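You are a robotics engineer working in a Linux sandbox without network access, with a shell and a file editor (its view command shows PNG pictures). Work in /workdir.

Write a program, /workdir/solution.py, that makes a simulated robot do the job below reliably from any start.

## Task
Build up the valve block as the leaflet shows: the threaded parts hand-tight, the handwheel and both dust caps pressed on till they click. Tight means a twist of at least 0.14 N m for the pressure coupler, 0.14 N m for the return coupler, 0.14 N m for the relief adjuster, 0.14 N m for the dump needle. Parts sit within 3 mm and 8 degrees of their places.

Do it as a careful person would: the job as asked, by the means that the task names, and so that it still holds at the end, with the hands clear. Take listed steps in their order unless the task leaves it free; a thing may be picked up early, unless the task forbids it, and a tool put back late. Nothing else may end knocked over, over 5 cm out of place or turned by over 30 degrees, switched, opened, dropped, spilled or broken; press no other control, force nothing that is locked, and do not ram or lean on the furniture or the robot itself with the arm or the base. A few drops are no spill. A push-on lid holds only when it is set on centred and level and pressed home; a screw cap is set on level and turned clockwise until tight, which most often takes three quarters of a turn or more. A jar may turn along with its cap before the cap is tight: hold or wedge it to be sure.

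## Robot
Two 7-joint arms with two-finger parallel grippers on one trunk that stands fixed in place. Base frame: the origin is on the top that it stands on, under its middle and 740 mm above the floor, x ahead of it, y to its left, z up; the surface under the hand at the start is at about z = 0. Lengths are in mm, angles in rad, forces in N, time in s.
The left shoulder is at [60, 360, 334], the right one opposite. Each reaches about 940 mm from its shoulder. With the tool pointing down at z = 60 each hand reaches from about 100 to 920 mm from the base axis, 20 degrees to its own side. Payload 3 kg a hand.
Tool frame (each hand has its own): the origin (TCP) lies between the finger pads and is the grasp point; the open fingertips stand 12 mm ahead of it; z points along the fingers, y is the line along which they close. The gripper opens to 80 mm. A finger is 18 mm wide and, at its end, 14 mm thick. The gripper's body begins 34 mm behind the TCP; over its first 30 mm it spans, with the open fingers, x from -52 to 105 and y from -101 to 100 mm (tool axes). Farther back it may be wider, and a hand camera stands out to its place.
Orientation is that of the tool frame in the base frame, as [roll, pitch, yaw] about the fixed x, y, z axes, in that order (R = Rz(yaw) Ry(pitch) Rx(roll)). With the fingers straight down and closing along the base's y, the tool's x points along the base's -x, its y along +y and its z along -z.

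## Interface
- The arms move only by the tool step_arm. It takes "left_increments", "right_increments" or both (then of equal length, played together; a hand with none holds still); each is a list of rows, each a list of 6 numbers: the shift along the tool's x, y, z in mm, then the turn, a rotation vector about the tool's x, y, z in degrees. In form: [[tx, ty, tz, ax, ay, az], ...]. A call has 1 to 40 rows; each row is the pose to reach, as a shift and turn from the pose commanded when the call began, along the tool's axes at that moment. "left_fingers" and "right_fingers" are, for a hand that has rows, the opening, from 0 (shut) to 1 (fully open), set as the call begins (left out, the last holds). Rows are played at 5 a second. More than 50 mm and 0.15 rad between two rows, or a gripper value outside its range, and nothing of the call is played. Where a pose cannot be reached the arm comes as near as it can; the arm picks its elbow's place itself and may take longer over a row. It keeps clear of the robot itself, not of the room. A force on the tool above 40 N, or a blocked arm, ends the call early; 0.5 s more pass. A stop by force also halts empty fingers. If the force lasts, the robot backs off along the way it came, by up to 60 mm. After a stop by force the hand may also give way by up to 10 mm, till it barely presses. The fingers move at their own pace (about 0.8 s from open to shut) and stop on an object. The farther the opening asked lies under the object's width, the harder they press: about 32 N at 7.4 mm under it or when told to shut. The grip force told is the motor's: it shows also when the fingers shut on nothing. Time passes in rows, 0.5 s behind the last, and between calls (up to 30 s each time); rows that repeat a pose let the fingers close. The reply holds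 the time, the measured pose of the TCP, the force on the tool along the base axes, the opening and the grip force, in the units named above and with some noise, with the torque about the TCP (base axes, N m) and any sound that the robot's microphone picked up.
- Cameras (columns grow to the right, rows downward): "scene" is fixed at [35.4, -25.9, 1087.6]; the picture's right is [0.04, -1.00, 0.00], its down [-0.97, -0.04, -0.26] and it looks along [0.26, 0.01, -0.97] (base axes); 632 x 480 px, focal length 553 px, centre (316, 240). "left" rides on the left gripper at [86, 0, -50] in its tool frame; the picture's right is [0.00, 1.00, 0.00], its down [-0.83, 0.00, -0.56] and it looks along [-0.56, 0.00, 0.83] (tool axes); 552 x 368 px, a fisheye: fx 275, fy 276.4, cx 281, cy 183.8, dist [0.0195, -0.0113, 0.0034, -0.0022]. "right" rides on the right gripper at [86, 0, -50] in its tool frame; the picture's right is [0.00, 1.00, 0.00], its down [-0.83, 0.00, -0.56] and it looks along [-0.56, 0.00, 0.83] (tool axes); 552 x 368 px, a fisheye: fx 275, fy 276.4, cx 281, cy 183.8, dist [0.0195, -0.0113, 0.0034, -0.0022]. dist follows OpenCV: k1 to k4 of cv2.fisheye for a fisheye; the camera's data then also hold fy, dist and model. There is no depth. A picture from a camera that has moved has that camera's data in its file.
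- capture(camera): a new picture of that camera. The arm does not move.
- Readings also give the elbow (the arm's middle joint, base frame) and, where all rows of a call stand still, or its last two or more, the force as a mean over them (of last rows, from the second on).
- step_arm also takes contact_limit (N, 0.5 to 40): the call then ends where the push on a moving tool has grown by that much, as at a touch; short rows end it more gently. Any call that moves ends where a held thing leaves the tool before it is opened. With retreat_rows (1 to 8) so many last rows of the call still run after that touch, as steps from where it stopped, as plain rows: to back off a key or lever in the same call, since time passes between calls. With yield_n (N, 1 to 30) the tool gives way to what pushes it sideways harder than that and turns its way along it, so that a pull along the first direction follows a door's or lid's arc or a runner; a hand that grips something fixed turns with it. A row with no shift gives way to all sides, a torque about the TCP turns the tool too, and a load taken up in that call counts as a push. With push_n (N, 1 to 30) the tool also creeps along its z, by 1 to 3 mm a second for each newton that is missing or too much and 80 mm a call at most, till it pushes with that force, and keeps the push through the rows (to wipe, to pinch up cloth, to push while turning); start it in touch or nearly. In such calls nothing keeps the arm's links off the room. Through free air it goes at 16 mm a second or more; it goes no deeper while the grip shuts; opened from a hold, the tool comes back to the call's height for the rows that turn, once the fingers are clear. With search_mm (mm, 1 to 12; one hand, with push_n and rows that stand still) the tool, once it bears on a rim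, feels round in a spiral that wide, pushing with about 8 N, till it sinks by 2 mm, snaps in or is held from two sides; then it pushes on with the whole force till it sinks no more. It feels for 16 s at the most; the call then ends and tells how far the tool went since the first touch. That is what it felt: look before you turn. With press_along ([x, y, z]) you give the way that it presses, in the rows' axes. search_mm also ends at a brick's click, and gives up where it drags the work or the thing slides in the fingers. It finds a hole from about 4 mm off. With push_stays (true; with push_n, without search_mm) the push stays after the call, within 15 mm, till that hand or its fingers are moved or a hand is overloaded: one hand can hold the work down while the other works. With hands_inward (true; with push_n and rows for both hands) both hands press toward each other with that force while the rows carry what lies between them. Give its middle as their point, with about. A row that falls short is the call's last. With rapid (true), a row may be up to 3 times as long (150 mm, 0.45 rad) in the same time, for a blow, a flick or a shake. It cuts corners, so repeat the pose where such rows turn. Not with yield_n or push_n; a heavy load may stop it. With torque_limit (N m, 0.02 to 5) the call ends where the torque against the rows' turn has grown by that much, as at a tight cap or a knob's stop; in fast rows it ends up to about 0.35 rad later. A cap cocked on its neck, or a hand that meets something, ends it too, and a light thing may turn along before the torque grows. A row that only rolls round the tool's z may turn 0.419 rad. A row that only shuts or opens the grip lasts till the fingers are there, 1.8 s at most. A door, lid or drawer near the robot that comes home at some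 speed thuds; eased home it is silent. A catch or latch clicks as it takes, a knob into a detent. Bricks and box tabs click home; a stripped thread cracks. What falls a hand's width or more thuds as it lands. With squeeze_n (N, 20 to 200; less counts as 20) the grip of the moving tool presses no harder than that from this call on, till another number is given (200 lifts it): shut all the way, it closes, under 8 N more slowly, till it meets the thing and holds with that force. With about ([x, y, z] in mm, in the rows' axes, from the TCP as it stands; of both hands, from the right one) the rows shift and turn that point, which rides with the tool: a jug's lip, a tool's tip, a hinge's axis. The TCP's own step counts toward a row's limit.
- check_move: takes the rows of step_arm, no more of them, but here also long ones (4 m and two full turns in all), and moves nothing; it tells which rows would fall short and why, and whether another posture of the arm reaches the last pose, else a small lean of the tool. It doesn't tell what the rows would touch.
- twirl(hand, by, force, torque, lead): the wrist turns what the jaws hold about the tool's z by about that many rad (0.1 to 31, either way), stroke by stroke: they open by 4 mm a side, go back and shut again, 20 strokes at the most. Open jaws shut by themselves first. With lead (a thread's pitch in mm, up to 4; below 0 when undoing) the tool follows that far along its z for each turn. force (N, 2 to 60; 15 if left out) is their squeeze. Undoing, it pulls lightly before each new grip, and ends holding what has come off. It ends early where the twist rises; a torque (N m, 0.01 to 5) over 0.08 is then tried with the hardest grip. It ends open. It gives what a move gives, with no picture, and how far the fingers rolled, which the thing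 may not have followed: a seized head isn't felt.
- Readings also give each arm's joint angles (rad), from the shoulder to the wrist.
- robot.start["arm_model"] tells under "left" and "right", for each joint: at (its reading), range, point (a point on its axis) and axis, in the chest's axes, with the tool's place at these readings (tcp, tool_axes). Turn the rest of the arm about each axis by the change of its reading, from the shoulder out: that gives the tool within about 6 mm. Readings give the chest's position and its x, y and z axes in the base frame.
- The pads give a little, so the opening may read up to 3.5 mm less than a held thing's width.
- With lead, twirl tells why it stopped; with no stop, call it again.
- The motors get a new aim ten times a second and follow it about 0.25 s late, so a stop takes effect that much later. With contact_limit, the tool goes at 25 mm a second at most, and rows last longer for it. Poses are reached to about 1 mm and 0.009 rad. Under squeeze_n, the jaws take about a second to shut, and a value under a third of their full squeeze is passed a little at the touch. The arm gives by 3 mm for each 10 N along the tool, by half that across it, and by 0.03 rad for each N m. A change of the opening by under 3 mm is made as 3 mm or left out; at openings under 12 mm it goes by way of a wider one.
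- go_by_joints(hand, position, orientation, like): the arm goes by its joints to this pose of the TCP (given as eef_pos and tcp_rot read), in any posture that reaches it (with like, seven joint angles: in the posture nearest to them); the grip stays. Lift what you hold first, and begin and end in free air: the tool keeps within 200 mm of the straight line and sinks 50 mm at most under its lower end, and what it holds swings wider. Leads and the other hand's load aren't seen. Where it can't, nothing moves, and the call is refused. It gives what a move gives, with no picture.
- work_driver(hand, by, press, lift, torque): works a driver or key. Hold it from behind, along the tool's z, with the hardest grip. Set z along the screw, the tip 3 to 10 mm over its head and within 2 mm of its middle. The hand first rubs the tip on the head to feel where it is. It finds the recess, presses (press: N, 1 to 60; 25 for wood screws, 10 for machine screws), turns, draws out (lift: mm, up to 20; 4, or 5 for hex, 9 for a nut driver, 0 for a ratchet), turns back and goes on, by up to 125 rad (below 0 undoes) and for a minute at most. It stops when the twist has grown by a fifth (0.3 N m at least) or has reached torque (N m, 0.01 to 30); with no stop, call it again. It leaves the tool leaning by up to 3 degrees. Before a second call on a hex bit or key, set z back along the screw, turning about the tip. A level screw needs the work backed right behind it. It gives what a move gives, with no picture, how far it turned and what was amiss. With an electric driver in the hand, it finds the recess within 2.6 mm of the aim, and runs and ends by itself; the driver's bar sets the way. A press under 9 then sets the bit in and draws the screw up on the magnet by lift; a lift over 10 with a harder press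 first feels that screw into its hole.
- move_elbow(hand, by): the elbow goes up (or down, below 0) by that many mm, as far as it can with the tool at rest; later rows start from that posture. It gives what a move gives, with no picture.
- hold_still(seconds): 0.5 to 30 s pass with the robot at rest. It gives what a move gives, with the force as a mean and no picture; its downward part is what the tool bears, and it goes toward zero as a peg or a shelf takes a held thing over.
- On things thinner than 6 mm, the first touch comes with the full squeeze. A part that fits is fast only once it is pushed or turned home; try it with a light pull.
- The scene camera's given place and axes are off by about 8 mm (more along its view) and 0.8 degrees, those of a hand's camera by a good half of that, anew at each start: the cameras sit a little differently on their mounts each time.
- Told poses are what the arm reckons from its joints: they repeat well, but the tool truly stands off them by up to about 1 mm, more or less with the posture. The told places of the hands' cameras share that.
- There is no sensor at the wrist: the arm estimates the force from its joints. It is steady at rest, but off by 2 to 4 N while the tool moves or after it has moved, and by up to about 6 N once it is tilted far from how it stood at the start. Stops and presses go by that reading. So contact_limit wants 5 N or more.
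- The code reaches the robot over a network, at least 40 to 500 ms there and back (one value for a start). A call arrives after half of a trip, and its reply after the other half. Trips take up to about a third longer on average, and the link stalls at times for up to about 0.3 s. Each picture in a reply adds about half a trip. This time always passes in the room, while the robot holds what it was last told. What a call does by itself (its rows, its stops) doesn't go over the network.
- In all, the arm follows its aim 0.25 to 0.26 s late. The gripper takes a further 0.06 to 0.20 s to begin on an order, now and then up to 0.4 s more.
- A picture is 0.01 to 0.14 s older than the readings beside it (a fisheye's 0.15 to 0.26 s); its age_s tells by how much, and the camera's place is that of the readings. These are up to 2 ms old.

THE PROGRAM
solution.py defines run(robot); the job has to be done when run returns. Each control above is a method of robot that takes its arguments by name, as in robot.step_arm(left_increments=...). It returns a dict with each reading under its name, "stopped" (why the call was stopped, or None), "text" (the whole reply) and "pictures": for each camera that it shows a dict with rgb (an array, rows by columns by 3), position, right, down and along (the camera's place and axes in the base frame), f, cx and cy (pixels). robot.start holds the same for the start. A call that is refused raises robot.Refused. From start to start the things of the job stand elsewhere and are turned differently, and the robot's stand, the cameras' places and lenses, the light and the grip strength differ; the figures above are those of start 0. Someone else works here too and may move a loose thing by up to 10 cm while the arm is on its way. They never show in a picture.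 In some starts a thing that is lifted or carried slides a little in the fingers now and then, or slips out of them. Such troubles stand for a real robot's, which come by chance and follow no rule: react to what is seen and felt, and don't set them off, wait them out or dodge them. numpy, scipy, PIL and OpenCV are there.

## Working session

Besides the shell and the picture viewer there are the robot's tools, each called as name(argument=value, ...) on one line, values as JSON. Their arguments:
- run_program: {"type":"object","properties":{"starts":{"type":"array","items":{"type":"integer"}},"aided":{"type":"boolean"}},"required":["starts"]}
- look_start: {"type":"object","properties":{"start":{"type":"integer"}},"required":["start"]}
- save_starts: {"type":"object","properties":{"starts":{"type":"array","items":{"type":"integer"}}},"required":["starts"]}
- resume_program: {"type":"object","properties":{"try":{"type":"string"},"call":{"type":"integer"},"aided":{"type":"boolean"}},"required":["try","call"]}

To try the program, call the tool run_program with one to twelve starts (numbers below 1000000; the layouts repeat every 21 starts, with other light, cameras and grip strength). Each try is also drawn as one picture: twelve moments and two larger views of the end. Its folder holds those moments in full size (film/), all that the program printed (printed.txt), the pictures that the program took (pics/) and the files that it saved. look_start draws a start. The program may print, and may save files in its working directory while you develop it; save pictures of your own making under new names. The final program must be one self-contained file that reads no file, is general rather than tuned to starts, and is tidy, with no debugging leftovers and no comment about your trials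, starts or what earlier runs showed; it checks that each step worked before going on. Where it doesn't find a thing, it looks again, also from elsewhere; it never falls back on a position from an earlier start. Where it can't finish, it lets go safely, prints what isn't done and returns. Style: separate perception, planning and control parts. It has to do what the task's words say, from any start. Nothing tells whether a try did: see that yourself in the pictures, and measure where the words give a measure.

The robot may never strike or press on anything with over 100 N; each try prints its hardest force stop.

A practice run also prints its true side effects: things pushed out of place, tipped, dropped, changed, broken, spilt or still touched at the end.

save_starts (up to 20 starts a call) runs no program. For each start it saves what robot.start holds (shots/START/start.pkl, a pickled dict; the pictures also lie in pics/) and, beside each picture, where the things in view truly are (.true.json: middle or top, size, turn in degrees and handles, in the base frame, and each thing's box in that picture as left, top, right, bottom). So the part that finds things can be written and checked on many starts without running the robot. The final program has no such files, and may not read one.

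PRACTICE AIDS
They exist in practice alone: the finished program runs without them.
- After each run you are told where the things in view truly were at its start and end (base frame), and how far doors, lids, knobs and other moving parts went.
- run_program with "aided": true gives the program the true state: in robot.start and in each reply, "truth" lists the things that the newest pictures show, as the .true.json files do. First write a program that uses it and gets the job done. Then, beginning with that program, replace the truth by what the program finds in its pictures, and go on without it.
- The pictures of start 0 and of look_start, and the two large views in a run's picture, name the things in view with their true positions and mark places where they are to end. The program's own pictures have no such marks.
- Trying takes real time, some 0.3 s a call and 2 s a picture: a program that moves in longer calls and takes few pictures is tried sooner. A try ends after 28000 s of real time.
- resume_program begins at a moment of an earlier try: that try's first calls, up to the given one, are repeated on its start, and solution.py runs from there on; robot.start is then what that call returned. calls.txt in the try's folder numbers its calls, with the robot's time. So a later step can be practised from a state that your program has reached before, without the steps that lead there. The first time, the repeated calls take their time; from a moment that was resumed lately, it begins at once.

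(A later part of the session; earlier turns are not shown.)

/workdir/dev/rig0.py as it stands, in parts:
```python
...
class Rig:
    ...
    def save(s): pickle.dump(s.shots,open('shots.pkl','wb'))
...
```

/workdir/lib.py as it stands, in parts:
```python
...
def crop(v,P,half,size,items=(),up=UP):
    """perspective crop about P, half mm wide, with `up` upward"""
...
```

View /workdir/runs/036_start212/film.png

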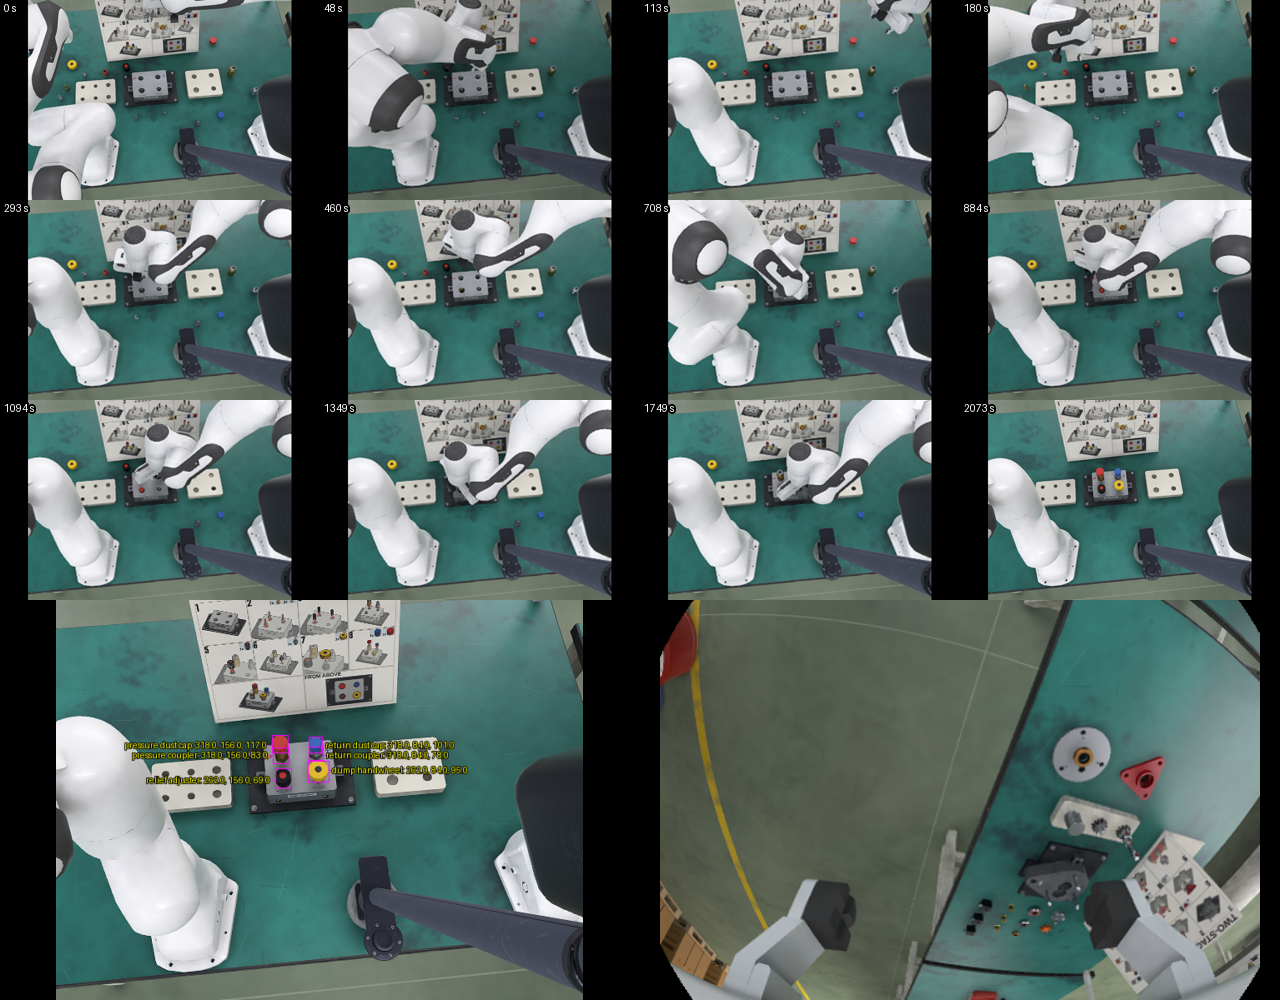

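```bash
cd /workdir && cat src/40_kin.py
```

```text
# ======================================================================================
# Planning: the robot's body
# ======================================================================================

def rod(start, end, radius, count):
    """A row of spheres, each as x, y, z, radius."""
    return np.c_[np.linspace(start, end, count), np.full(count, radius)]


LINK_A = (0, 0, 0, 82.5, -82.5, 0, 88)       # modified Denavit-Hartenberg figures of an arm
LINK_D = (0, 0, 316, 0, 384, 0, 0)
LINK_TWIST = (0, -90, 90, 90, -90, 90, 90)
JOINT_SIGN = {"left": (-1, 1, -1, -1, -1, -1, -1), "right": (1, 1, 1, -1, 1, -1, 1)}
JOINT_ZERO = (0, 0, 0, 0, 0, np.pi, 0)
TOOL_LENGTH = 207.0
LINK_SPHERES = (
    np.r_[rod((0, -75, 0), (0, -30, 0), 58, 2), rod((0, -15, -65), (0, 0, -170), 58, 3)],
    np.r_[rod((0, 0, 30), (0, 0, 75), 58, 2), rod((0, -65, 15), (0, -170, 0), 58, 3)],
    np.r_[rod((0, 0, -110), (30, 10, -50), 58, 2), rod((82, 20, 0), (82, 60, 0), 55, 2)],
    np.r_[rod((0, 0, 20), (0, 0, 60), 55, 2), rod((-50, 50, 10), (-82, 95, 0), 58, 2)],
    np.r_[rod((0, 0, -230), (0, 35, -185), 56, 2), rod((0, 75, -145), (0, 95, -55), 36, 4),
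          rod((0, 45, 0), (0, 80, 0), 52, 2)],
    np.r_[[(0, 0, 0, 50)], rod((85, -10, 0), (85, 38, 0), 48, 2)],
    rod((0, 0, 45), (0, 0, 72), 47, 2),
)
HAND_SPHERES = np.r_[
    rod((0, -86, -50), (0, 86, -50), 17, 11), rod((0, -80, -68), (0, 80, -68), 24, 8),
    rod((0, -78, -88), (0, 78, -88), 25, 7), rod((-38, 0, -57), (-38, 0, -74), 19, 2),
    rod((0, -65, -130), (0, 65, -130), 28, 2), rod((35, 0, -92), (72, 0, -74), 9, 4),
    rod((93, -7, -62), (93, 7, -62), 20, 2)]
FINGER_SPHERES = np.r_[grid((-5, 0, 5), (4, 10), (8, 2), (4,)), grid((-3, 3), (7,), (-5,), (7,)),
                       grid((-7.8, 7.8), (12.8,), (10.6, 4), (2,)), [(0, 14, -14, 10), (0, 18, -27, 11)]]
GUARDED_SPHERES = np.array([                 # the hand as the robot reckons it, to keep it off the arms' feet
    (x, side * y, z, radius) for side in (-1, 1) for x, y, z, radius in
    ((99, 10, -56, 17), (0, 82, -42, 33), (-7, 85, -71, 31), (-24, 6, -55, 44), (-16, 80, -131, 25))], float)
FINGERTIP = 12.0
PAD_X, PAD_Z = (-8.5, 8.5), (-5.0, 11.0)     # where the pads bear, in the tool frame
CAMERA = Pose(np.array([86.0, 0.0, -50.0]), turn("y", -34) @ turn("z", 90))
ARM_MARGIN, HAND_MARGIN, FINGER_MARGIN = 8.0, 3.0, 1.0
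OWN_BODY_MARGIN = 22.0                       # the arms refuse to come much nearer to each other,
FOLD_LIMIT = 3.11                            # and to fold a twisted forearm farther against the upper arm
BOUNDS = [box(level(0, 0), low, high) for low, high in (       # the bench, and how far the arms may swing out
    ((-2000, -2000, -900), (2000, 2000, 0)), ((-2000, -2000, 0), (-450, 2000, 2000)),
    ((-2000, -2000, 0), (2000, -1000, 2000)), ((-2000, 1000, 0), (2000, 2000, 2000)))]


def gripper_spheres(*openings):
    """The hand and its fingers at these openings, in the tool frame."""
    finger = np.vstack([FINGER_SPHERES + (0, opening / 2, 0, 0) for opening in openings])
    return np.r_[HAND_SPHERES + (0, 0, 0, HAND_MARGIN), finger, finger * (1, -1, 1, 1)]


class Chain:
    """Kinematics of one arm, for many postures at once."""

    def __init__(self, hand, start):
        model = start["arm_model"][hand]
        self.sign = np.array(JOINT_SIGN[hand])
        self.low, self.high = np.array(model["range"]).T
        self.shoulder = np.array(model["point"][0]) + start["chest position"]
        self.twists = [turn("x", twist) for twist in LINK_TWIST]
        self.tool_turn = np.eye(3)
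        self.tool_turn = self.frames([model["at"]])[1][0, 7].T @ nearest_rotation(np.array(model["tool_axes"]).T)

    def frames(self, postures):
        """Origins and axes of the seven links and of the tool."""
        angles = np.asarray(postures, float) * self.sign + JOINT_ZERO
        count = len(angles)
        origins, axes = np.empty((count, 8, 3)), np.empty((count, 8, 3, 3))
        p, R = np.tile(self.shoulder, (count, 1)), np.tile(np.eye(3), (count, 1, 1))
        for j in range(7):
            R = (R.reshape(-1, 3) @ self.twists[j]).reshape(-1, 3, 3)
            p = p + LINK_A[j] * R[..., 0] + LINK_D[j] * R[..., 2]
            c, s = np.cos(angles[:, j, None]), np.sin(angles[:, j, None])
            R = np.stack([c * R[..., 0] + s * R[..., 1], c * R[..., 1] - s * R[..., 0], R[..., 2]], -1)
            origins[:, j], axes[:, j] = p, R
        origins[:, 7], axes[:, 7] = p + TOOL_LENGTH * R[..., 2], R @ self.tool_turn
        return origins, axes

    def tool(self, posture):
        origins, axes = self.frames([posture])
        return Pose(origins[0, 7], axes[0, 7])

    def spheres(self, postures, tool_spheres):
        """Centres (per posture), radii and link numbers of the spheres that cover arm and tool."""
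        origins, axes = self.frames(postures)
        groups = [s + (0, 0, 0, ARM_MARGIN) for s in LINK_SPHERES] + [tool_spheres]
        centres = [origins[:, j, None] + s[:, :3] @ axes[:, j].transpose(0, 2, 1) for j, s in enumerate(groups)]
        links = np.concatenate([np.full(len(s), j) for j, s in enumerate(groups)])
        return np.concatenate(centres, 1), np.concatenate(groups)[:, 3], links

    def room(self, postures):
        """How far the joint nearest to its end is from it."""
        return np.minimum(postures - self.low, self.high - postures).min(-1)

    def roll_room(self, postures):
        """How far the last joint can still turn the tool clockwise."""
        return np.abs((self.high if self.sign[6] > 0 else self.low)[6] - postures[:, 6])

    def solve(self, p, R, seeds, steps=40, centring=0.3):
        """Postures near the seeds that bring the tool to these poses, and which of them do."""
        q = np.array(seeds, float)
        low, high = self.low + 0.03, self.high - 0.03
        for step in range(steps):
            origins, axes = self.frames(q)
            miss = np.c_[(p - origins[:, 7]) / 300,
                         Rotation.from_matrix(R @ axes[:, 7].transpose(0, 2, 1)).as_rotvec()]
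            pivots = axes[:, :7, :, 2] * self.sign[:, None]
            jacobian = np.concatenate([np.cross(pivots, origins[:, 7:] - origins[:, :7]) / 300, pivots], 2)
            urge = np.clip(low + 0.5 - q, 0, None) - np.clip(q - high + 0.5, 0, None)
            urge *= centring * (step < steps - 6)
            free = np.ones_like(q)
            for _ in range(2):
                jt = jacobian * free[..., None]
                j = jt.transpose(0, 2, 1)
                pull = np.linalg.solve(j @ jt + 1e-3 * np.eye(6), miss[..., None] - j @ urge[..., None])
                change = urge * free + (jt @ pull)[..., 0]
                free *= ~(((q <= low) & (change < 0)) | ((q >= high) & (change > 0)))
            change *= np.minimum(1, 0.5 / (np.abs(change).max(1, keepdims=True) + 1e-9))
            q = np.clip(q + change, low, high)
        return q, np.linalg.norm(miss, axis=1) < 0.003

    def raised(self, postures, heights):
        """Postures like these, with the tool about so much higher."""
        origins, axes = self.frames(postures)
        return self.solve(origins[:, 7] + np.outer(heights, UP), axes[:, 7], postures, 4)[0]

    def seeds(self, points):
        """Random postures that face these points roughly, elbow up."""
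        towards = np.asarray(points) - self.shoulder
        count = len(towards)
        q = RANDOM.uniform((-0.7, -0.3, -0.7, 1.8, -2.6, -0.2, -3.3), (0.7, 0.8, 0.7, 2.9, 2.6, 1.3, 1.8), (count, 7))
        q[:, 0] += self.sign[0] * np.arctan2(towards[:, 1], towards[:, 0])
        q[:, 4] *= RANDOM.choice([0.2, 1.0], count)
        return np.clip(q, self.low + 0.1, self.high - 0.1)


def foot_solids(shoulder):
    """The fixed foot of an arm."""
    foot = level(shoulder[0], shoulder[1])
    return [cylinder(foot, 73, 0, 45), cylinder(foot, 66, 0, 90), cylinder(foot, 59, 0, 145),
            box(foot, (-155, -97, 0), (25, 97, 16), 25), box(foot, (-145, -76, 0), (10, 76, 80), 25),
            box(foot, (-105, -62, 0), (0, 62, 120), 25)]


def guard_solids(shoulder):
    """The room round an arm's foot and column that the robot keeps its hands out of."""
    foot = level(shoulder[0] + 6, shoulder[1] + 6)
    return [box(foot, (-152, -82, 52), (82, 82, 100), 82), cylinder(foot, 82, 52, 380)]


def mast_solids():
    """The camera mast between the arms."""
    foot = level(0, 0)
    return [cylinder(foot, 53, 0, 50), cylinder(foot, 45, 0, 68), cylinder(foot, 32, 0, 95),
            box(foot, (-110, -29, 91), (76, 29, 113), 6),
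            cylinder(Pose(np.array([4.0, 0, 110]), turn("y", -13)), 20, 0, 900)]


class Space:
    """Where one arm may be: clear of the solids, the guards, the other arm and itself."""

    def __init__(self, chain, tool_spheres, solids, guards, other_arm):
        self.chain, self.tool_spheres, self.other_arm = chain, tool_spheres, other_arm
        self.solids, self.guards = BOUNDS + solids, guards

    def tightness(self, p, R):
        """What it costs that the tool comes near to things along each of these paths; infinite where it would touch.

        At need the hand may use up most of its margin.
        """
        centres = p[:, :, None] + self.tool_spheres[:, :3] @ R.swapaxes(2, 3)
        gaps, body = self._gaps(self.solids, centres, self.tool_spheres[:, 3]).min(1), len(HAND_SPHERES)
        used, fingers, guarded = -gaps[:, :body].min(1), gaps[:, body:].min(1), self._guard_gaps(p, R).min(1)
        cost = (0.12 * (np.clip(1 - gaps / 9, 0, 1) ** 2).sum(1) + (used > 0) * (2 + 2 * used)
                + 5 * np.clip(FINGER_MARGIN - fingers, 0, None) + np.clip(5 - guarded, 0, None))
        return np.where((used < HAND_MARGIN - 0.5) & (fingers > 0) & (guarded > 0), cost, np.inf)

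    def _guard_gaps(self, p, R):
        centres = p[..., None, :] + GUARDED_SPHERES[:, :3] @ R.swapaxes(-1, -2)
        return self._gaps(self.guards, centres, GUARDED_SPHERES[:, 3]).min(-1)

    def gaps(self, postures):
        """For each posture the smallest gaps of each sort: the tool's to the solids and the guards, then the arm's."""
        centres, radii, links = self.chain.spheres(postures, self.tool_spheres)
        tool, outer, wrist, inner = links == 7, links >= 2, links >= 4, links <= 1
        forearm = np.flatnonzero(links == 4)[:5]
        other, other_radii = self.other_arm
        fold = postures[:, 3] - 0.3 * np.sin(postures[:, 4])
        return np.column_stack([
            self._gaps(self.solids, centres[:, tool], radii[tool]).min(1),
            self._guard_gaps(*(frames[:, 7] for frames in self.chain.frames(postures))),
            self._gaps(self.solids + self.guards, centres[:, outer & ~tool], radii[outer & ~tool]).min(1),
            400 * (FOLD_LIMIT - fold),
            self._between(centres[:, wrist], radii[wrist], centres[:, inner], radii[inner] + 12),
            self._between(centres[:, tool], radii[tool], centres[:, forearm], radii[forearm] - 20),
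            self._between(centres[:, outer], radii[outer], other[None], other_radii + OWN_BODY_MARGIN)])

    @staticmethod
    def _gaps(solids, centres, radii):
        """Gaps between these spheres and the solids; those over 40 mm count as 40."""
        flat, radii = centres.reshape(-1, 3), np.broadcast_to(radii, centres.shape[:-1]).ravel()
        gaps, (x, y, z) = np.full(len(flat), 40.0), np.ascontiguousarray(flat.T)
        for solid in solids:
            extent, middle = np.abs(solid.pose.R) @ solid.half + 40, solid.pose.p
            near = np.flatnonzero(np.abs(z - middle[2]) - radii < extent[2])
            near = near[(np.abs(x[near] - middle[0]) - radii[near] < extent[0])
                        & (np.abs(y[near] - middle[1]) - radii[near] < extent[1])]
            if len(near):
                gaps[near] = np.minimum(gaps[near], distance_to([solid], flat[near]) - radii[near])
        return gaps.reshape(centres.shape[:-1])

    @staticmethod
    def _between(a, a_radii, b, b_radii):
        squares = (a * a).sum(-1)[:, :, None] + (b * b).sum(-1)[:, None] - 2 * a @ b.transpose(0, 2, 1)
        return (np.sqrt(np.maximum(squares, 0)) - a_radii[:, None] - b_radii).min((1, 2))

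    def _waypoints(self, ends, count, spread):
        """Random postures between two others, with the tool higher; a third of them with the elbow up."""
        chain, along = self.chain, np.clip(RANDOM.uniform(-0.3, 1.3, (count, 1)), 0, 1)
        shares = np.c_[1 - along, along]
        postures = shares @ ends + RANDOM.normal(0, spread, (count, 7)) * RANDOM.random((count, 1))
        postures = chain.raised(postures, RANDOM.uniform(0, 500 * spread, count))
        postures[::3, :4] = chain.seeds(shares[::3] @ chain.frames(ends)[0][:, 7])[:, :4]
        postures = np.r_[postures, chain.raised(np.tile(ends, (3, 1)), np.repeat((40, 90, 160), 2))]
        return np.clip(postures, chain.low + 0.06, chain.high - 0.06)

    def route(self, start, goal, margin, hints=()):
        """Postures from start to goal with straight, clear joint moves between them, or None."""
        ends = np.array([start, goal])
        end_gaps = np.minimum(self.gaps(ends) - 1, margin)

        def free(postures):
            """The margin may shrink near an end to what that end itself has."""
            away = np.abs(postures[:, None] - ends).max(-1, keepdims=True)
            return (self.gaps(postures) >= np.minimum((end_gaps + 40 * away).min(1), margin)).all(1)

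        def clear(a, b):
            return free(np.linspace(a, b, int(np.abs(b - a).max() / 0.035) + 2)).all()

        if clear(start, goal):
            return [goal]
        for count, spread in ((60, 0.2), (150, 0.35), (400, 0.7)):
            nodes = np.vstack([self._waypoints(ends, count, spread), *hints])
            nodes = np.r_[ends, nodes[free(nodes)]]
            cost = np.linalg.norm((nodes[:, None] - nodes) * (1, 1.3, 1, 1, 0.6, 0.6, 0.4), axis=2) + 0.2
            for end, share in product((0, 1), (0.5, 0.25, 0.75, 0.12, 0.38, 0.62)):
                linked = np.flatnonzero(cost[end])
                barred = linked[~free(ends[end] + share * (nodes[linked] - ends[end]))]
                cost[end, barred] = cost[barred, end] = 0
            checked = set()
            for _ in range(120):
                before = dijkstra(cost, indices=0, return_predecessors=True)[1]
                if before[1] < 0:
                    break
                path = [1]
                while path[0] != 0:
                    path.insert(0, before[path[0]])
                for a, b in zip(path, path[1:]):
                    if (a, b) not in checked and not clear(nodes[a], nodes[b]):
                        cost[a, b] = cost[b, a] = 0
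                        break
                    checked.add((a, b))
                else:
                    return list(nodes[path[1:]])
        return None
```

```bash
cd /workdir && for f in runs/029_start7 runs/029_start18 runs/029_start8 runs/030_start105 runs/033_start116; do echo "== $f"; grep -n "near the other arm" $f/log.txt | cut -c1-520 | head -3; done; echo; cat runs/029_start7/printed.txt; awk '{print $4}' runs/036_start212/calls.txt | uniq -c | awk '{printf "%s×%s ", $1,$2} END{print ""}' | cut -c1-6000
```

```text
== runs/029_start7
597: 2034.3 #1073     step_arm left [ 274.  -386.4  107.8] yaw3 w 79.5 F [-0.8, -0.1, -1.9] M [0.12, -0.08, 0.08]  stopped in row 28 (left hand): the arm was blocked (arm near the other arm); the commanded pose is now the measured one 
598: 2036.3 #1074 PRINT dump needle at DUMP: stopped in row 28 (left hand): the arm was blocked (arm near the other arm); the commanded pose is now the measured one
== runs/029_start18
461: 1693.9 #925     go_by_joints left [ 254.6 -358.4   99.8] yaw46 w 79.9 F [0.7, 0.9, 0.5] M [-0.11, 0.02, 0.09]  stopped (left hand): the arm was blocked (arm near the other arm); the commanded pose is now the measured one 
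== runs/029_start8
650: 3208.2 #1384     go_by_joints left [ 202.4 -293.9   98.1] yaw-6 w 79.6 F [1.0, 3.1, 1.1] M [-0.34, -0.03, 0.1]  stopped (left hand): the arm was blocked (arm near the other arm); the commanded pose is now the measured one 
== runs/030_start105
342: 1147.4 #582     step_arm left [ 245.2 -384.2   97.9] yaw37 w 80.0 F [1.0, -1.4, -0.7] M [0.18, 0.03, -0.43]  stopped in row 4 (left hand): the arm was blocked (arm near the other arm); the commanded pose is now the measured one 
== runs/033_start116
373: 1184.6 #590     step_arm left [ 291.  -344.2  142.3] yaw-30 w 80.0 F [1.6, 1.2, -0.8] M [-0.19, 0.12, 0.17]  stopped in row 24 (left hand): the arm was blocked (arm near the other arm); the commanded pose is now the measured one 

237 #153 FORCED NUDGE check poppet [413.3 246.2  21. ]
262 #173 check poppet at P: forced drop
370 #252 check poppet at T: forced drop
438 #292 check poppet at T: the fingers closed on nothing where the check poppet seemed to be
573 #382 relief poppet at RELIEF: forced drop
619 #414 FORCED NUDGE check spring [409.5 158.9   6.8]
645 #435 check spring at P: forced drop
837 #542 check spring at T: forced drop
936 #624 relief spring at RELIEF: forced drop
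985 #658 FORCED NUDGE relief spring [148.8  98.1   8.3]
1298 #801 return coupler at T: forced drop
1538 #903 relief adjuster at RELIEF: the hand did not get all the way down to the relief adjuster
1623 #938 relief adjuster at RELIEF: found no way for the hand to its work
1668 #959 no nudge found no room for the hand at its work
2036 #1074 dump needle at DUMP: stopped in row 28 (left hand): the arm was blocked (arm near the other arm); the commanded pose is now the measured one
2114 #1114 dump needle at DUMP: forced drop
2492 #1281 FORCED NUDGE pressure dust cap [ 459.7 -376.6    9. ]
2519 #1301 pressure dust cap at P: forced drop
3347 #1871 Stopped: cannot find the pressure dust cap.
3362 #1873 Not done: pressure dust cap at P, return dust cap at T.
3362 #1873 cpu 469 mem 601
2×step_arm 3×go_by_joints 1×hold_still 1×capture 2×go_by_joints 1×hold_still 1×capture 4×go_by_joints 1×hold_still 1×capture 1×go_by_joints 1×hold_still 1×capture 1×go_by_joints 1×hold_still 1×capture 1×go_by_joints 1×hold_still 1×capture 2×go_by_joints 1×hold_still 1×capture 1×go_by_joints 1×hold_still 1×capture 1×go_by_joints 1×hold_still 1×capture 1×go_by_joints 1×hold_still 1×capture 5×go_by_joints 1×hold_still 1×capture 1×go_by_joints 1×hold_still 1×capture 1×go_by_joints 1×hold_still 1×capture 1×go_by_joints 1×hold_still 1×capture 1×go_by_joints 1×hold_still 1×capture 3×go_by_joints 1×hold_still 1×capture 1×go_by_joints 1×hold_still 1×capture 1×go_by_joints 1×hold_still 1×capture 1×go_by_joints 1×hold_still 1×capture 1×go_by_joints 1×hold_still 1×capture 1×go_by_joints 1×hold_still 1×capture 1×go_by_joints 1×hold_still 1×capture 1×go_by_joints 1×hold_still 1×capture 2×go_by_joints 1×hold_still 1×capture 4×go_by_joints 1×hold_still 1×capture 1×go_by_joints 1×hold_still 1×capture 1×go_by_joints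 1×hold_still 1×capture 2×go_by_joints 1×hold_still 1×capture 1×go_by_joints 1×hold_still 1×capture 1×go_by_joints 1×hold_still 1×capture 1×go_by_joints 1×hold_still 1×capture 2×go_by_joints 1×hold_still 1×capture 1×go_by_joints 1×hold_still 1×capture 1×go_by_joints 1×hold_still 1×capture 3×go_by_joints 1×hold_still 1×capture 1×go_by_joints 1×hold_still 1×capture 3×go_by_joints 1×hold_still 1×capture 3×go_by_joints 1×hold_still 1×capture 6×go_by_joints 1×check_move 1×step_arm 1×hold_still 1×capture 5×step_arm 1×go_by_joints 1×check_move 1×step_arm 1×hold_still 1×capture 5×step_arm 1×go_by_joints 1×check_move 9×step_arm 1×go_by_joints 1×step_arm 1×hold_still 1×capture 2×go_by_joints 1×hold_still 1×capture 1×go_by_joints 1×check_move 1×step_arm 1×hold_still 1×capture 5×step_arm 1×go_by_joints 1×check_move 1×step_arm 1×hold_still 1×capture 5×step_arm 1×go_by_joints 1×check_move 9×step_arm 4×go_by_joints 1×hold_still 1×capture 3×go_by_joints 1×hold_still 1×capture 1×go_by_joints 1×check_move 1×step_arm 1×hold_still 1×capture 5×step_arm 2×go_by_joints 1×check_move 1×step_arm 1×hold_still 1×capture 5×step_arm 7×go_by_joints 1×check_move 9×step_arm 5×go_by_joints 1×step_arm 1×hold_still 1×capture 2×go_by_joints 1×hold_still 1×capture 3×go_by_joints 1×check_move 1×step_arm 1×hold_still 1×capture 5×step_arm 3×go_by_joints 1×check_move 1×step_arm 1×hold_still 1×capture 5×step_arm 5×go_by_joints 1×check_move 9×step_arm 5×go_by_joints 1×step_arm 1×hold_still 1×capture 1×go_by_joints 1×hold_still 1×capture 1×go_by_joints 1×check_move 1×step_arm 1×hold_still 1×capture 5×step_arm 1×go_by_joints 1×check_move 1×step_arm 1×hold_still 1×capture 5×step_arm 6×go_by_joints 1×check_move 9×step_arm 6×go_by_joints 1×step_arm 1×hold_still 1×capture 5×go_by_joints 1×hold_still 1×capture 2×go_by_joints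 1×check_move 1×step_arm 1×hold_still 1×capture 5×step_arm 2×go_by_joints 1×check_move 1×step_arm 1×hold_still 1×capture 5×step_arm 6×go_by_joints 1×check_move 9×step_arm 2×go_by_joints 1×step_arm 1×hold_still 1×capture 2×go_by_joints 1×hold_still 1×capture 4×go_by_joints 1×check_move 1×step_arm 1×hold_still 1×capture 5×step_arm 2×go_by_joints 1×check_move 1×step_arm 1×hold_still 1×capture 5×step_arm 2×go_by_joints 1×check_move 1×step_arm 1×twirl 1×step_arm 1×twirl 1×step_arm 1×twirl 1×step_arm 1×twirl 1×step_arm 1×twirl 1×step_arm 1×twirl 1×step_arm 1×twirl 1×step_arm 1×twirl 1×step_arm 1×twirl 1×step_arm 1×twirl 1×step_arm 1×twirl 1×step_arm 1×twirl 2×step_arm 1×go_by_joints 1×check_move 4×step_arm 7×go_by_joints 1×step_arm 1×hold_still 1×capture 1×go_by_joints 1×hold_still 1×capture 1×check_move 1×step_arm 1×go_by_joints 1×check_move 1×step_arm 1×check_move 1×step_arm 1×hold_still 1×capture 5×go_by_joints 1×check_move 1×step_arm 1×hold_still 1×capture 2×go_by_joints 1×check_move 1×step_arm 1×hold_still 1×capture 5×step_arm 1×go_by_joints 1×check_move 1×step_arm 1×hold_still 1×capture 5×step_arm 6×go_by_joints 1×check_move 1×step_arm 1×twirl 1×step_arm 1×twirl 1×step_arm 1×twirl 1×step_arm 1×twirl 1×step_arm 1×twirl 1×step_arm 1×twirl 1×step_arm 1×twirl 1×step_arm 1×twirl 1×step_arm 1×twirl 1×step_arm 1×twirl 1×step_arm 1×twirl 1×step_arm 1×twirl 1×step_arm 1×twirl 2×step_arm 1×go_by_joints 1×check_move 4×step_arm 6×go_by_joints 1×step_arm 1×hold_still 1×capture 4×go_by_joints 1×hold_still 1×capture 7×go_by_joints 1×check_move 1×step_arm 1×hold_still 1×capture 5×step_arm 2×go_by_joints 1×check_move 1×step_arm 1×hold_still 1×capture 5×step_arm 3×go_by_joints 1×check_move 1×step_arm 1×twirl 1×step_arm 1×twirl 1×step_arm 1×twirl 1×step_arm 1×twirl 1×step_arm 1×twirl 1×step_arm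 1×twirl 1×step_arm 1×twirl 1×step_arm 1×twirl 1×step_arm 1×twirl 1×step_arm 1×twirl 1×step_arm 1×twirl 1×step_arm 1×twirl 1×step_arm 1×twirl 2×step_arm 1×go_by_joints 1×check_move 4×step_arm 6×go_by_joints 1×hold_still 1×capture 4×go_by_joints 1×hold_still 1×capture 1×go_by_joints 1×check_move 1×step_arm 1×hold_still 1×capture 5×step_arm 1×go_by_joints 1×check_move 1×step_arm 1×hold_still 1×capture 5×step_arm 6×go_by_joints 1×check_move 1×step_arm 1×twirl 1×step_arm 1×twirl 1×step_arm 1×twirl 1×step_arm 1×twirl 1×step_arm 1×twirl 1×step_arm 1×twirl 1×step_arm 1×twirl 1×step_arm 1×twirl 1×step_arm 1×twirl 1×step_arm 1×twirl 1×step_arm 1×twirl 1×step_arm 1×twirl 1×step_arm 1×twirl 1×step_arm 1×twirl 1×step_arm 1×twirl 1×step_arm 1×twirl 1×step_arm 1×twirl 1×step_arm 1×twirl 1×step_arm 1×twirl 1×step_arm 1×twirl 1×step_arm 1×twirl 1×step_arm 1×twirl 1×step_arm 1×twirl 1×step_arm 1×twirl 2×step_arm 1×go_by_joints 1×check_move 4×step_arm 3×go_by_joints 1×step_arm 1×hold_still 1×capture 3×go_by_joints 1×hold_still 1×capture 1×go_by_joints 1×check_move 1×step_arm 1×hold_still 1×capture 5×step_arm 2×go_by_joints 1×check_move 1×step_arm 1×hold_still 1×capture 9×step_arm 5×go_by_joints 1×check_move 5×step_arm 2×go_by_joints 1×step_arm 1×hold_still 1×capture 2×go_by_joints 1×hold_still 1×capture 2×go_by_joints 1×check_move 1×step_arm 1×hold_still 1×capture 1×step_
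```

```bash
cd /workdir && cat dev/w1.py; grep -n "PARKED" src/*.py
```

```text
# ---- dev logging wrapper ----
import pickle,time,traceback,resource,builtins
np.set_printoptions(precision=1,suppress=True,linewidth=200)
BYNAME={k.name:k for k in KINDS}
LOGF=open('log.txt','w'); META=[]; G={'calls':0,'tag':'','truth':[]}
def log(*a): builtins.print('%7.1f #%d'%(G['rig'].reply['clock'],G['calls']),*a,file=LOGF,flush=True)
def print(*a): builtins.print('%.0f #%d'%(G['rig'].reply['clock'],G['calls']),*a); log('PRINT',*a)
def near_truth(item):
    T=[t for t in G['truth'] or [] if t['name']==item.kind.name]
    return min(T,key=lambda t:np.linalg.norm(item.centre-t['centre'])) if T else None
def desc(i,R=np.eye(3)):
    if i is None: return 'None'
    t=near_truth(i); s=f"{i.kind.name} c{i.centre} tilt{i.tilt:.1f} m{i.match:.2f} s{i.support:.0f}"
    return s+(f" ERR{(i.centre-t['centre'])@R} ttilt{t.get('tilt')}" if t else '')
def wrap(cls,name,after=None,before=None):
    f=getattr(cls,name)
    def g(self,*a,**k):
        old=G['tag']; G['tag']=old+'/'+name; b=before(self,*a,**k) if before else None
        try: r=f(self,*a,**k)
        finally: G['tag']=old
        if after: after(self,r,b,*a,**k)
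        return r
    setattr(cls,name,g)
_order=Rig.order
def order(self,control,**k):
    G['rig']=self; G['calls']+=1; h=k.get('hand') or ('left' if 'left_increments' in k else 'right')
    try: s=_order(self,control,**k)
    except Trouble as e:
        G['calls']-=isinstance(e,Blocked); log('  !!',control,h,e,self.pose(h).p,self.posture(h).round(2).tolist(),np.round(k.get('like',0),2).tolist()); raise
    r=self.reply
    if control!='hold_still' and (control!='go_by_joints' or s or r.get('heard')):
        T=self.pose(h); log('   ',control,h,T.p,'yaw%.0f'%np.degrees(np.arctan2(T.R[1,0],T.R[0,0])),'w',self.width(h),'F',r[h+'_contact_force'],'M',r[h+'_moment'],{x:r[x] for x in r if x in('heard','fingers rolled','strokes')} or '',s.replace('the force on the tool changed by as much as was asked; the commanded pose now lies on the row\'s line, as far along as the tool got','contact')[:120],'OUT OF REACH' if 'out of reach' in r['text'] else '')
    return s
Rig.order=order
def view(self,hand):
    self.order("hold_still",seconds=0.5); r=self.robot.capture(camera=hand); G['calls']+=1; G['truth']=r.get('truth')
    v=View(hand,r['pictures'][hand],self.pose(hand),self.mounts[hand],self.width(hand)); B=G['job'].bench; ld=G['job'].fitter.load
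    P=lambda p:p and (p.p,p.R); I=lambda i:(i.kind.name,P(i.pose))
    META.append(dict(call=G['calls'],hand=hand,tag=G['tag'],tool=P(v.tool),mount=P(self.mounts[hand]),width=self.width(hand),truth=G['truth'],block=P(B.block),leaflet=P(B.leaflet),loose=[I(i) for i in B.loose],fitted=[I(i) for i in B.fitted],load=ld and I(ld.part),step=G.get('step')))
    return v
Rig.view=view
wrap(Lookout,'find_fixtures',lambda s,r,b:log('block',s.bench.block.p,'leaflet',s.bench.leaflet.p))
wrap(Lookout,'survey',lambda s,r,b,*a:log('survey missing',[k.name for k in s.bench.missing()],[(i.kind.name,i.centre.round().tolist(),round(i.tilt),round(float(i.match),2)) for i in s.bench.loose]))
wrap(Lookout,'search',lambda s,r,b,k:log('searched',k.name,[desc(i) for i in s.bench.loose if i.kind is k]))
wrap(Lookout,'inspect',lambda s,r,b,i:log('inspect',desc(r[0])))
wrap(Lookout,'examine',lambda s,r,b,i:log('examined',desc(i)))
wrap(Lookout,'confirm',lambda s,r,b,h,i,c:log('confirm',desc(r,s.rig.pose(h).R)))
def _check(s,hand,path):
    try: return _chk(s,hand,path)
    except Blocked: log('CHECK SHORT',hand,path[-1].p,path[-1].z,G['text'][-260:]); raise
_chk=Rig.check; Rig.check=_check
_ask=Rig.ask
def ask(s,c,**k):
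    if s.reply['clock']>LIMIT: raise TimeoutError('dev limit')
    r=_ask(s,c,**k); G['text']=r['text']; G['calls']+=c=='check_move'; return r
Rig.ask=ask; LIMIT=4500
def _tr(s,t,b,item,*a): log('plan',t and (t.hand,'pitch %.0f>%.0f'%(angle_between(t.goal.z,-UP),angle_between(t.onward.goal.z,-UP)),'w%.1f o%.1f cost %.1f %.1f tot %.1f'%(t.grasp.width,t.grasp.opening,t.grasp.cost,t.onward.cost,t.cost),'to',t.onward.goal.p.round().tolist()),'cpu %.0f'%time.process_time())
wrap(Planner,'transfer',_tr); wrap(Fitter,'pick')
for n in ('insert','set_down','screw','nudge'): wrap(Fitter,n,None,lambda s,*a,n=n:log(n))
def _gauged(s,r,b,st):
    t=None
    if G['truth'] is not None:
        h=min(HANDS,key=lambda h:np.linalg.norm(s.rig.pose(h).p-s.bench.block.p)); s.rig.view(h); t=near_truth(Item(st.kind,s.bench.seat(st,st.home)))
    log('GAUGE',st,r and round(r,1),'home',st.home,'true',t and (t['foot_top_z'],t['tilt'],np.round(t['centre']-s.bench.seat(st,0).p,1)[:2].tolist()))
wrap(Fitter,'gauge',_gauged,lambda s,st:log('gauge'))
_drift=block_drift
def block_drift(v,B):
    d=_drift(v,B); ld=G['job'].fitter.load; it=Item(ld.part.kind,v.tool@ld.part.pose)
    log('HELD',ld.hand,desc(it,v.tool.R),'pitch %.0f'%angle_between(v.tool.z,-UP),'drift',d@v.tool.R,'yaw %.0f'%np.degrees(np.arctan2(v.tool.R[1,0],v.tool.R[0,0]))); return d
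wrap(Rig,'lower',lambda s,r,b,h,goal,*a:log('LOWERED short %.1f'%r,'miss',(s.pose(h).p-goal.p)@goal.R))
_travel=Rig.travel
def travel(s,h,sp,q):
    try: _travel(s,h,sp,q)
    except Blocked as e: log('BLOCKED',h,e,s.posture(h).round(2).tolist(),q.round(2).tolist()); raise
Rig.travel=travel
def _step(s,st): G['step']=STEPS.index(st); log('=====',st)
wrap(Job,'bring',None,_step); wrap(Job,'fasten',None,_step)
_init=Job.__init__
def init(self,robot): _init(self,robot); G['job']=self; G['rig']=self.rig
Job.__init__=init
_run=run
def run(robot):
    try: _run(robot)
    finally:
        pickle.dump(META,open('meta.pkl','wb')); print('cpu %.0f mem %d'%(time.process_time(),resource.getrusage(0).ru_maxrss/1000))
_unseen=Lookout.unseen
def unseen(s,items):
    global refit
    old=refit
    def rf(c,i,*a):
        r=old(c,i,*a); print('LOOK',i.kind.name,'m%.2f'%r.match,r.centre-i.centre,len(c)); return r
    refit=rf
    try: return _unseen(s,items)
    finally: refit=old
Lookout.unseen=unseen
src/45_plan.py:7:PARKED = np.array([-2.1, -0.1, 0.0, 1.9, 0.0, 1.3, -0.8])
src/45_plan.py:171:    def space(self, hand, opening, without=(), other_posture=PARKED):
src/45_plan.py:176:    def airspace(self, hand, opening=80, held=None, other_posture=PARKED):
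src/45_plan.py:195:        chain, moved = self.rig.chains[hand], np.abs(self.rig.posture(other(hand)) - PARKED).max() > 0.3
src/45_plan.py:291:        for hand in sorted(HANDS, key=lambda hand: -np.abs(self.rig.posture(hand) - PARKED).max()):
src/50_rig.py:184:        if np.abs(self.rig.posture(hand) - PARKED).max() > 0.3:
src/50_rig.py:185:            self.rig.travel(hand, self.plan.airspace(hand, 80, None, self.rig.posture(other(hand))), PARKED)
```

run_program(starts=[215,216,217,218,219,220])

```text
start 215: the program ran to its end; ended at 2054 s after 837 calls; force stops 0; side effects: none; picture: runs/037_start215/film.png
truly, at the start (base frame, mm): check poppet middle [416.0, 322.0, 21.0], turned -71.0 degrees; check spring middle [226.0, 599.0, 16.0], turned -149.0 degrees; check poppet middle [398.0, 250.0, 21.0], turned 13.0 degrees; check spring middle [425.0, 477.0, 16.0], turned 29.0 degrees; relief poppet middle [310.0, 642.0, 21.0], turned 139.0 degrees; relief spring middle [198.0, 366.0, 16.0], turned 137.0 degrees; pressure coupler middle [254.0, 121.0, 43.0], turned -164.0 degrees; return coupler middle [325.0, -217.0, 28.0], turned 42.0 degrees; relief adjuster middle [391.0, -191.0, 19.0], turned -66.0 degrees; dump needle middle [126.0, -173.0, 28.0], turned 139.0 degrees; pressure dust cap middle [109.0, 173.0, 9.0], turned 4.0 degrees; return dust cap middle [437.0, 16.0, 12.0], turned 136.0 degrees; dump handwheel middle [231.0, 663.0, 9.0], turned 148.0 degrees; poppet board middle [290.0, 455.0, 10.0], turned -90.0 degrees; leaflet middle [593.0, 297.0, 133.0], turned -88.0 degrees; coupler board middle [290.0, -15.0, 12.0], turned -90.0 degrees
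truly, at the end (base frame, mm): pressure coupler middle [318.0, 256.0, 83.0], turned -163.0 degrees; return coupler middle [318.0, 184.0, 78.0], turned 119.0 degrees; relief adjuster middle [262.0, 256.0, 69.0], turned 39.0 degrees; dump needle middle [262.0, 184.0, 70.0], turned 106.0 degrees; pressure dust cap middle [318.0, 256.0, 119.0], turned -25.0 degrees; return dust cap middle [318.0, 184.0, 100.0], turned 151.0 degrees; dump handwheel middle [262.0, 184.0, 95.0], turned 28.0 degrees
The valve block is built up.

start 216: the program ran to its end; ended at 2062 s after 904 calls; force stops 0; side effects: none; picture: runs/037_start216/film.png
truly, at the start (base frame, mm): check poppet middle [172.0, 127.0, 21.0], turned -45.0 degrees; check spring middle [187.0, 425.0, 16.0], turned -170.0 degrees; check poppet middle [355.0, 130.0, 31.0], turned -170.0 degrees; relief poppet middle [401.0, 205.0, 21.0], turned -138.0 degrees; relief spring middle [285.0, 373.0, 16.0], turned 148.0 degrees; pressure coupler middle [393.0, -103.0, 33.0], turned 159.0 degrees; return coupler middle [412.0, 39.0, 28.0], turned 31.0 degrees; relief adjuster middle [409.0, -355.0, 19.0], turned 176.0 degrees; dump needle middle [111.0, -199.0, 28.0], turned 48.0 degrees; pressure dust cap middle [435.0, -338.0, 9.0], turned -138.0 degrees; dump handwheel middle [84.0, 178.0, 9.0], turned -66.0 degrees; leaflet middle [562.0, 56.0, 133.0], turned -94.0 degrees; coupler board middle [290.0, -215.0, 12.0], turned -90.0 degrees
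truly, at the end (base frame, mm): pressure coupler middle [318.0, 56.0, 83.0], turned -167.0 degrees; return coupler middle [318.0, -16.0, 78.0], turned 32.0 degrees; relief adjuster middle [262.0, 56.0, 69.0], turned -140.0 degrees; pressure dust cap middle [318.0, 56.0, 119.0], turned -78.0 degrees; return dust cap middle [318.0, -16.0, 100.0], turned -113.0 degrees; dump handwheel middle [262.0, -16.0, 95.0], turned -111.0 degrees
dump handwheel at DUMP: the part slipped out of the fingers
The valve block is built up.

start 217: the program ran to its end; ended at 1875 s after 855 calls; force stops 0; side effects: none; picture: runs/037_start217/film.png
truly, at the start (base frame, mm): check poppet middle [418.0, 185.0, 21.0], turned -44.0 degrees; check spring middle [400.0, 114.0, 16.0], turned -17.0 degrees; check poppet middle [409.0, 9.0, 21.0], turned 8.0 degrees; check spring middle [409.0, -37.0, 16.0], turned -80.0 degrees; relief poppet middle [160.0, 49.0, 21.0], turned 64.0 degrees; relief spring middle [172.0, 95.0, 16.0], turned -158.0 degrees; pressure coupler middle [148.0, -210.0, 33.0], turned -55.0 degrees; return coupler middle [173.0, -104.0, 28.0], turned 129.0 degrees; relief adjuster middle [169.0, -287.0, 19.0], turned 49.0 degrees; dump needle middle [273.0, -388.0, 28.0], turned -109.0 degrees; pressure dust cap middle [418.0, -341.0, 9.0], turned 82.0 degrees; return dust cap middle [326.0, -364.0, 12.0], turned 60.0 degrees; dump handwheel middle [40.0, 187.0, 9.0], turned 5.0 degrees; leaflet middle [563.0, 77.0, 133.0], turned -96.0 degrees; coupler board middle [290.0, -215.0, 12.0], turned -90.0 degrees
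truly, at the end (base frame, mm): pressure coupler middle [318.0, 56.0, 83.0], turned -10.0 degrees; return coupler middle [318.0, -16.0, 78.0], turned 159.0 degrees; relief adjuster middle [262.0, 56.0, 69.0], turned 155.0 degrees; dump needle middle [262.0, -16.0, 70.0], turned -109.0 degrees; pressure dust cap middle [318.0, 56.0, 119.0], turned 143.0 degrees; return dust cap middle [318.0, -16.0, 101.0], turned 60.0 degrees; dump handwheel middle [262.0, -16.0, 95.0], turned 16.0 degrees
relief adjuster at RELIEF: the hand did not get all the way down to the relief adjuster
The valve block is built up.

start 218: the program ran to its end; ended at 1683 s after 840 calls; force stops 0; side effects: none; picture: runs/037_start218/film.png
truly, at the start (base frame, mm): check poppet middle [363.0, 98.0, 31.0], turned 1.0 degrees; check spring middle [194.0, 298.0, 16.0], turned -58.0 degrees; check poppet middle [395.0, 62.0, 21.0], turned -27.0 degrees; relief spring middle [471.0, 361.0, 16.0], turned 95.0 degrees; pressure coupler middle [417.0, -46.0, 33.0], turned -174.0 degrees; return coupler middle [422.0, -101.0, 13.0], turned 57.0 degrees; relief adjuster middle [144.0, -120.0, 19.0], turned 32.0 degrees; dump needle middle [180.0, 31.0, 28.0], turned -96.0 degrees; pressure dust cap middle [400.0, -473.0, 9.0], turned -75.0 degrees; return dust cap middle [383.0, -141.0, 12.0], turned 83.0 degrees; dump handwheel middle [293.0, 431.0, 9.0], turned 172.0 degrees; leaflet middle [552.0, 37.0, 133.0], turned -91.0 degrees; poppet board middle [290.0, 255.0, 10.0], turned -90.0 degrees
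truly, at the end (base frame, mm): pressure coupler middle [318.0, 56.0, 83.0], turned -159.0 degrees; return coupler middle [318.0, -16.0, 78.0], turned -120.0 degrees; relief adjuster middle [262.0, 56.0, 69.0], turned 62.0 degrees; dump needle middle [262.0, -16.0, 70.0], turned -141.0 degrees; pressure dust cap middle [318.0, 56.0, 119.0], turned 31.0 degrees; return dust cap middle [318.0, -16.0, 101.0], turned 83.0 degrees; dump handwheel middle [262.0, -16.0, 95.0], turned 108.0 degrees
The valve block is built up.

start 219: the program ran to its end; ended at 2235 s after 993 calls; force stops 1, the hardest at 40 N; side effects: none; picture: runs/037_start219/film.png
truly, at the start (base frame, mm): check poppet middle [60.0, -81.0, 21.0], turned -11.0 degrees; check spring middle [336.0, -88.0, 16.0], turned 21.0 degrees; check poppet middle [54.0, -148.0, 21.0], turned -23.0 degrees; check spring middle [376.0, -271.0, 16.0], turned -179.0 degrees; relief poppet middle [340.0, -353.0, 21.0], turned 3.0 degrees; relief spring middle [407.0, -181.0, 16.0], turned 1.0 degrees; pressure coupler middle [126.0, -234.0, 33.0], turned -75.0 degrees; return coupler middle [105.0, -606.0, 28.0], turned 27.0 degrees; relief adjuster middle [274.0, -669.0, 19.0], turned -153.0 degrees; dump needle middle [50.0, -580.0, 28.0], turned 26.0 degrees; pressure dust cap middle [206.0, -618.0, 9.0], turned -39.0 degrees; return dust cap middle [413.0, -535.0, 12.0], turned -26.0 degrees; dump handwheel middle [133.0, -168.0, 9.0], turned 43.0 degrees; coupler board middle [240.0, -465.0, 12.0], turned -90.0 degrees; leaflet middle [553.0, -255.0, 133.0], turned -97.0 degrees; poppet board middle [240.0, 5.0, 10.0], turned -90.0 degrees
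truly, at the end (base frame, mm): pressure coupler middle [268.0, -194.0, 83.0], turned -58.0 degrees; return coupler middle [268.0, -266.0, 78.0], turned 0.0 degrees; relief adjuster middle [212.0, -194.0, 69.0], turned 17.0 degrees; dump needle middle [212.0, -266.0, 70.0], turned 161.0 degrees; pressure dust cap middle [268.0, -194.0, 119.0], turned 50.0 degrees; return dust cap middle [268.0, -266.0, 101.0], turned 66.0 degrees; dump handwheel middle [212.0, -266.0, 95.0], turned -92.0 degrees
return coupler at T: the part slipped out of the fingers
relief adjuster at RELIEF: the relief adjuster is no longer where it was
dump handwheel at DUMP: the hand did not get all the way down to the dump handwheel
The valve block is built up.

start 220: the program ran to its end; ended at 2168 s after 901 calls; force stops 0; side effects: none; picture: runs/037_start220/film.png
truly, at the start (base frame, mm): check poppet middle [360.0, 190.0, 21.0], turned 130.0 degrees; check spring middle [419.0, 35.0, 16.0], turned 107.0 degrees; check poppet middle [77.0, 35.0, 21.0], turned -42.0 degrees; check spring middle [381.0, 1.0, 16.0], turned 106.0 degrees; relief poppet middle [459.0, -130.0, 7.0], turned 127.0 degrees; relief spring middle [359.0, -229.0, 26.0], turned 125.0 degrees; pressure coupler middle [357.0, -95.0, 43.0], turned 11.0 degrees; return coupler middle [419.0, -186.0, 13.0], turned 96.0 degrees; relief adjuster middle [258.0, -596.0, 19.0], turned -20.0 degrees; dump needle middle [116.0, -118.0, 28.0], turned -62.0 degrees; pressure dust cap middle [166.0, -529.0, 9.0], turned -48.0 degrees; return dust cap middle [424.0, -337.0, 12.0], turned -55.0 degrees; dump handwheel middle [212.0, 236.0, 9.0], turned 57.0 degrees; leaflet middle [576.0,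 -75.0, 133.0], turned -86.0 degrees
truly, at the end (base frame, mm): pressure coupler middle [318.0, -144.0, 83.0], turned -1.0 degrees; return coupler middle [318.0, -216.0, 78.0], turned -90.0 degrees; relief adjuster middle [262.0, -144.0, 69.0], turned 26.0 degrees; pressure dust cap middle [318.0, -144.0, 117.0], turned 12.0 degrees; return dust cap middle [318.0, -216.0, 101.0], turned -84.0 degrees; dump handwheel middle [262.0, -216.0, 95.0], turned 98.0 degrees
The valve block is built up.
```

```bash
cd /workdir && for d in runs/035_* runs/036_* runs/037_*; do cmp -s $d/solution.py solution.py || echo "DIFFERS $d"; done; echo slips: $(cat runs/03[567]_*/printed.txt | grep -c "slipped out") in $(grep -l "slipped out" runs/03[567]_*/printed.txt | wc -l) tries; cat runs/03[567]_*/printed.txt | sed 's/^[^:]*: //' | sort | uniq -c
python3 - <<'E'
from PIL import Image, ImageDraw
import glob
ds=sorted(glob.glob('runs/03[567]_*'))
W,H=210,150
sheet=Image.new('RGB',(W*7,H*3))
for i,d in enumerate(ds):
    im=Image.open(d+'/film.png').convert('RGB').crop((56,600,583,1000))
    f=sorted(glob.glob(d+'/film/11_*'))[0]
    im=Image.open(f).convert('RGB'); w,h=im.size
    im=im.crop((int(w*.2),int(h*.2),int(w*.8),int(h*.65))).resize((W,H),Image.LANCZOS)
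    ImageDraw.Draw(im).text((3,3),d[-3:],fill='yellow')
    sheet.paste(im,(W*(i%7),H*(i//7)))
sheet.save('v/final_sheet.png')
E
```

```text
slips: 11 in 7 tries
     21 The valve block is built up.
      1 stopped in row 9 (left hand): the arm was blocked (arm near the other arm); the commanded pose is now the measured one
      1 the hand did not get all the way down to the dump handwheel
      1 the hand did not get all the way down to the relief adjuster
     11 the part slipped out of the fingers
      1 the pressure dust cap is no longer where it was
      1 the relief adjuster is no longer where it was
```

View /workdir/v/final_sheet.png

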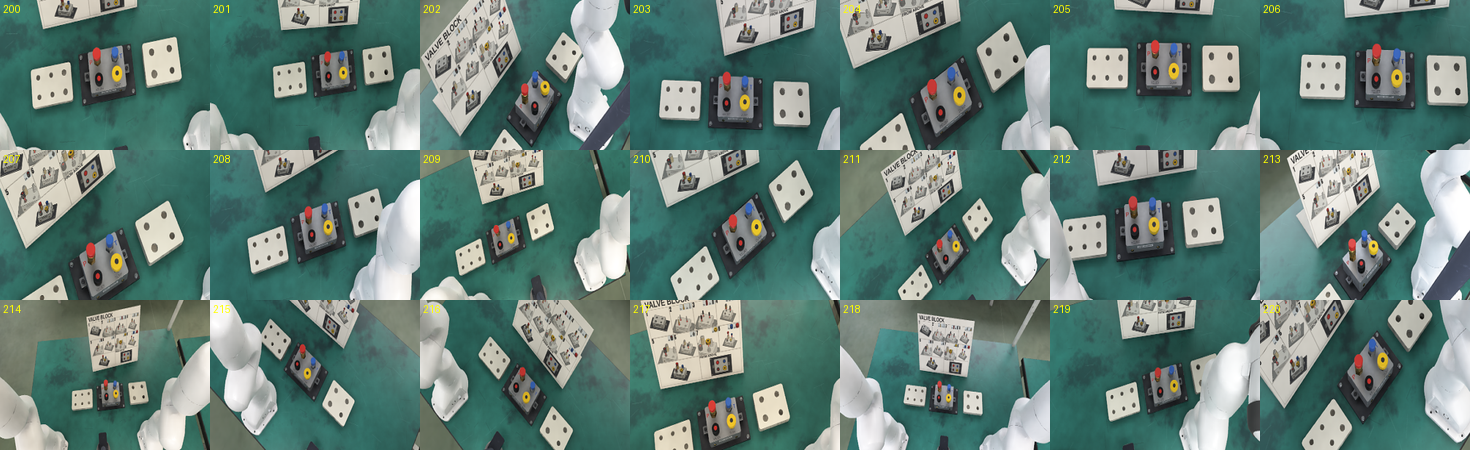

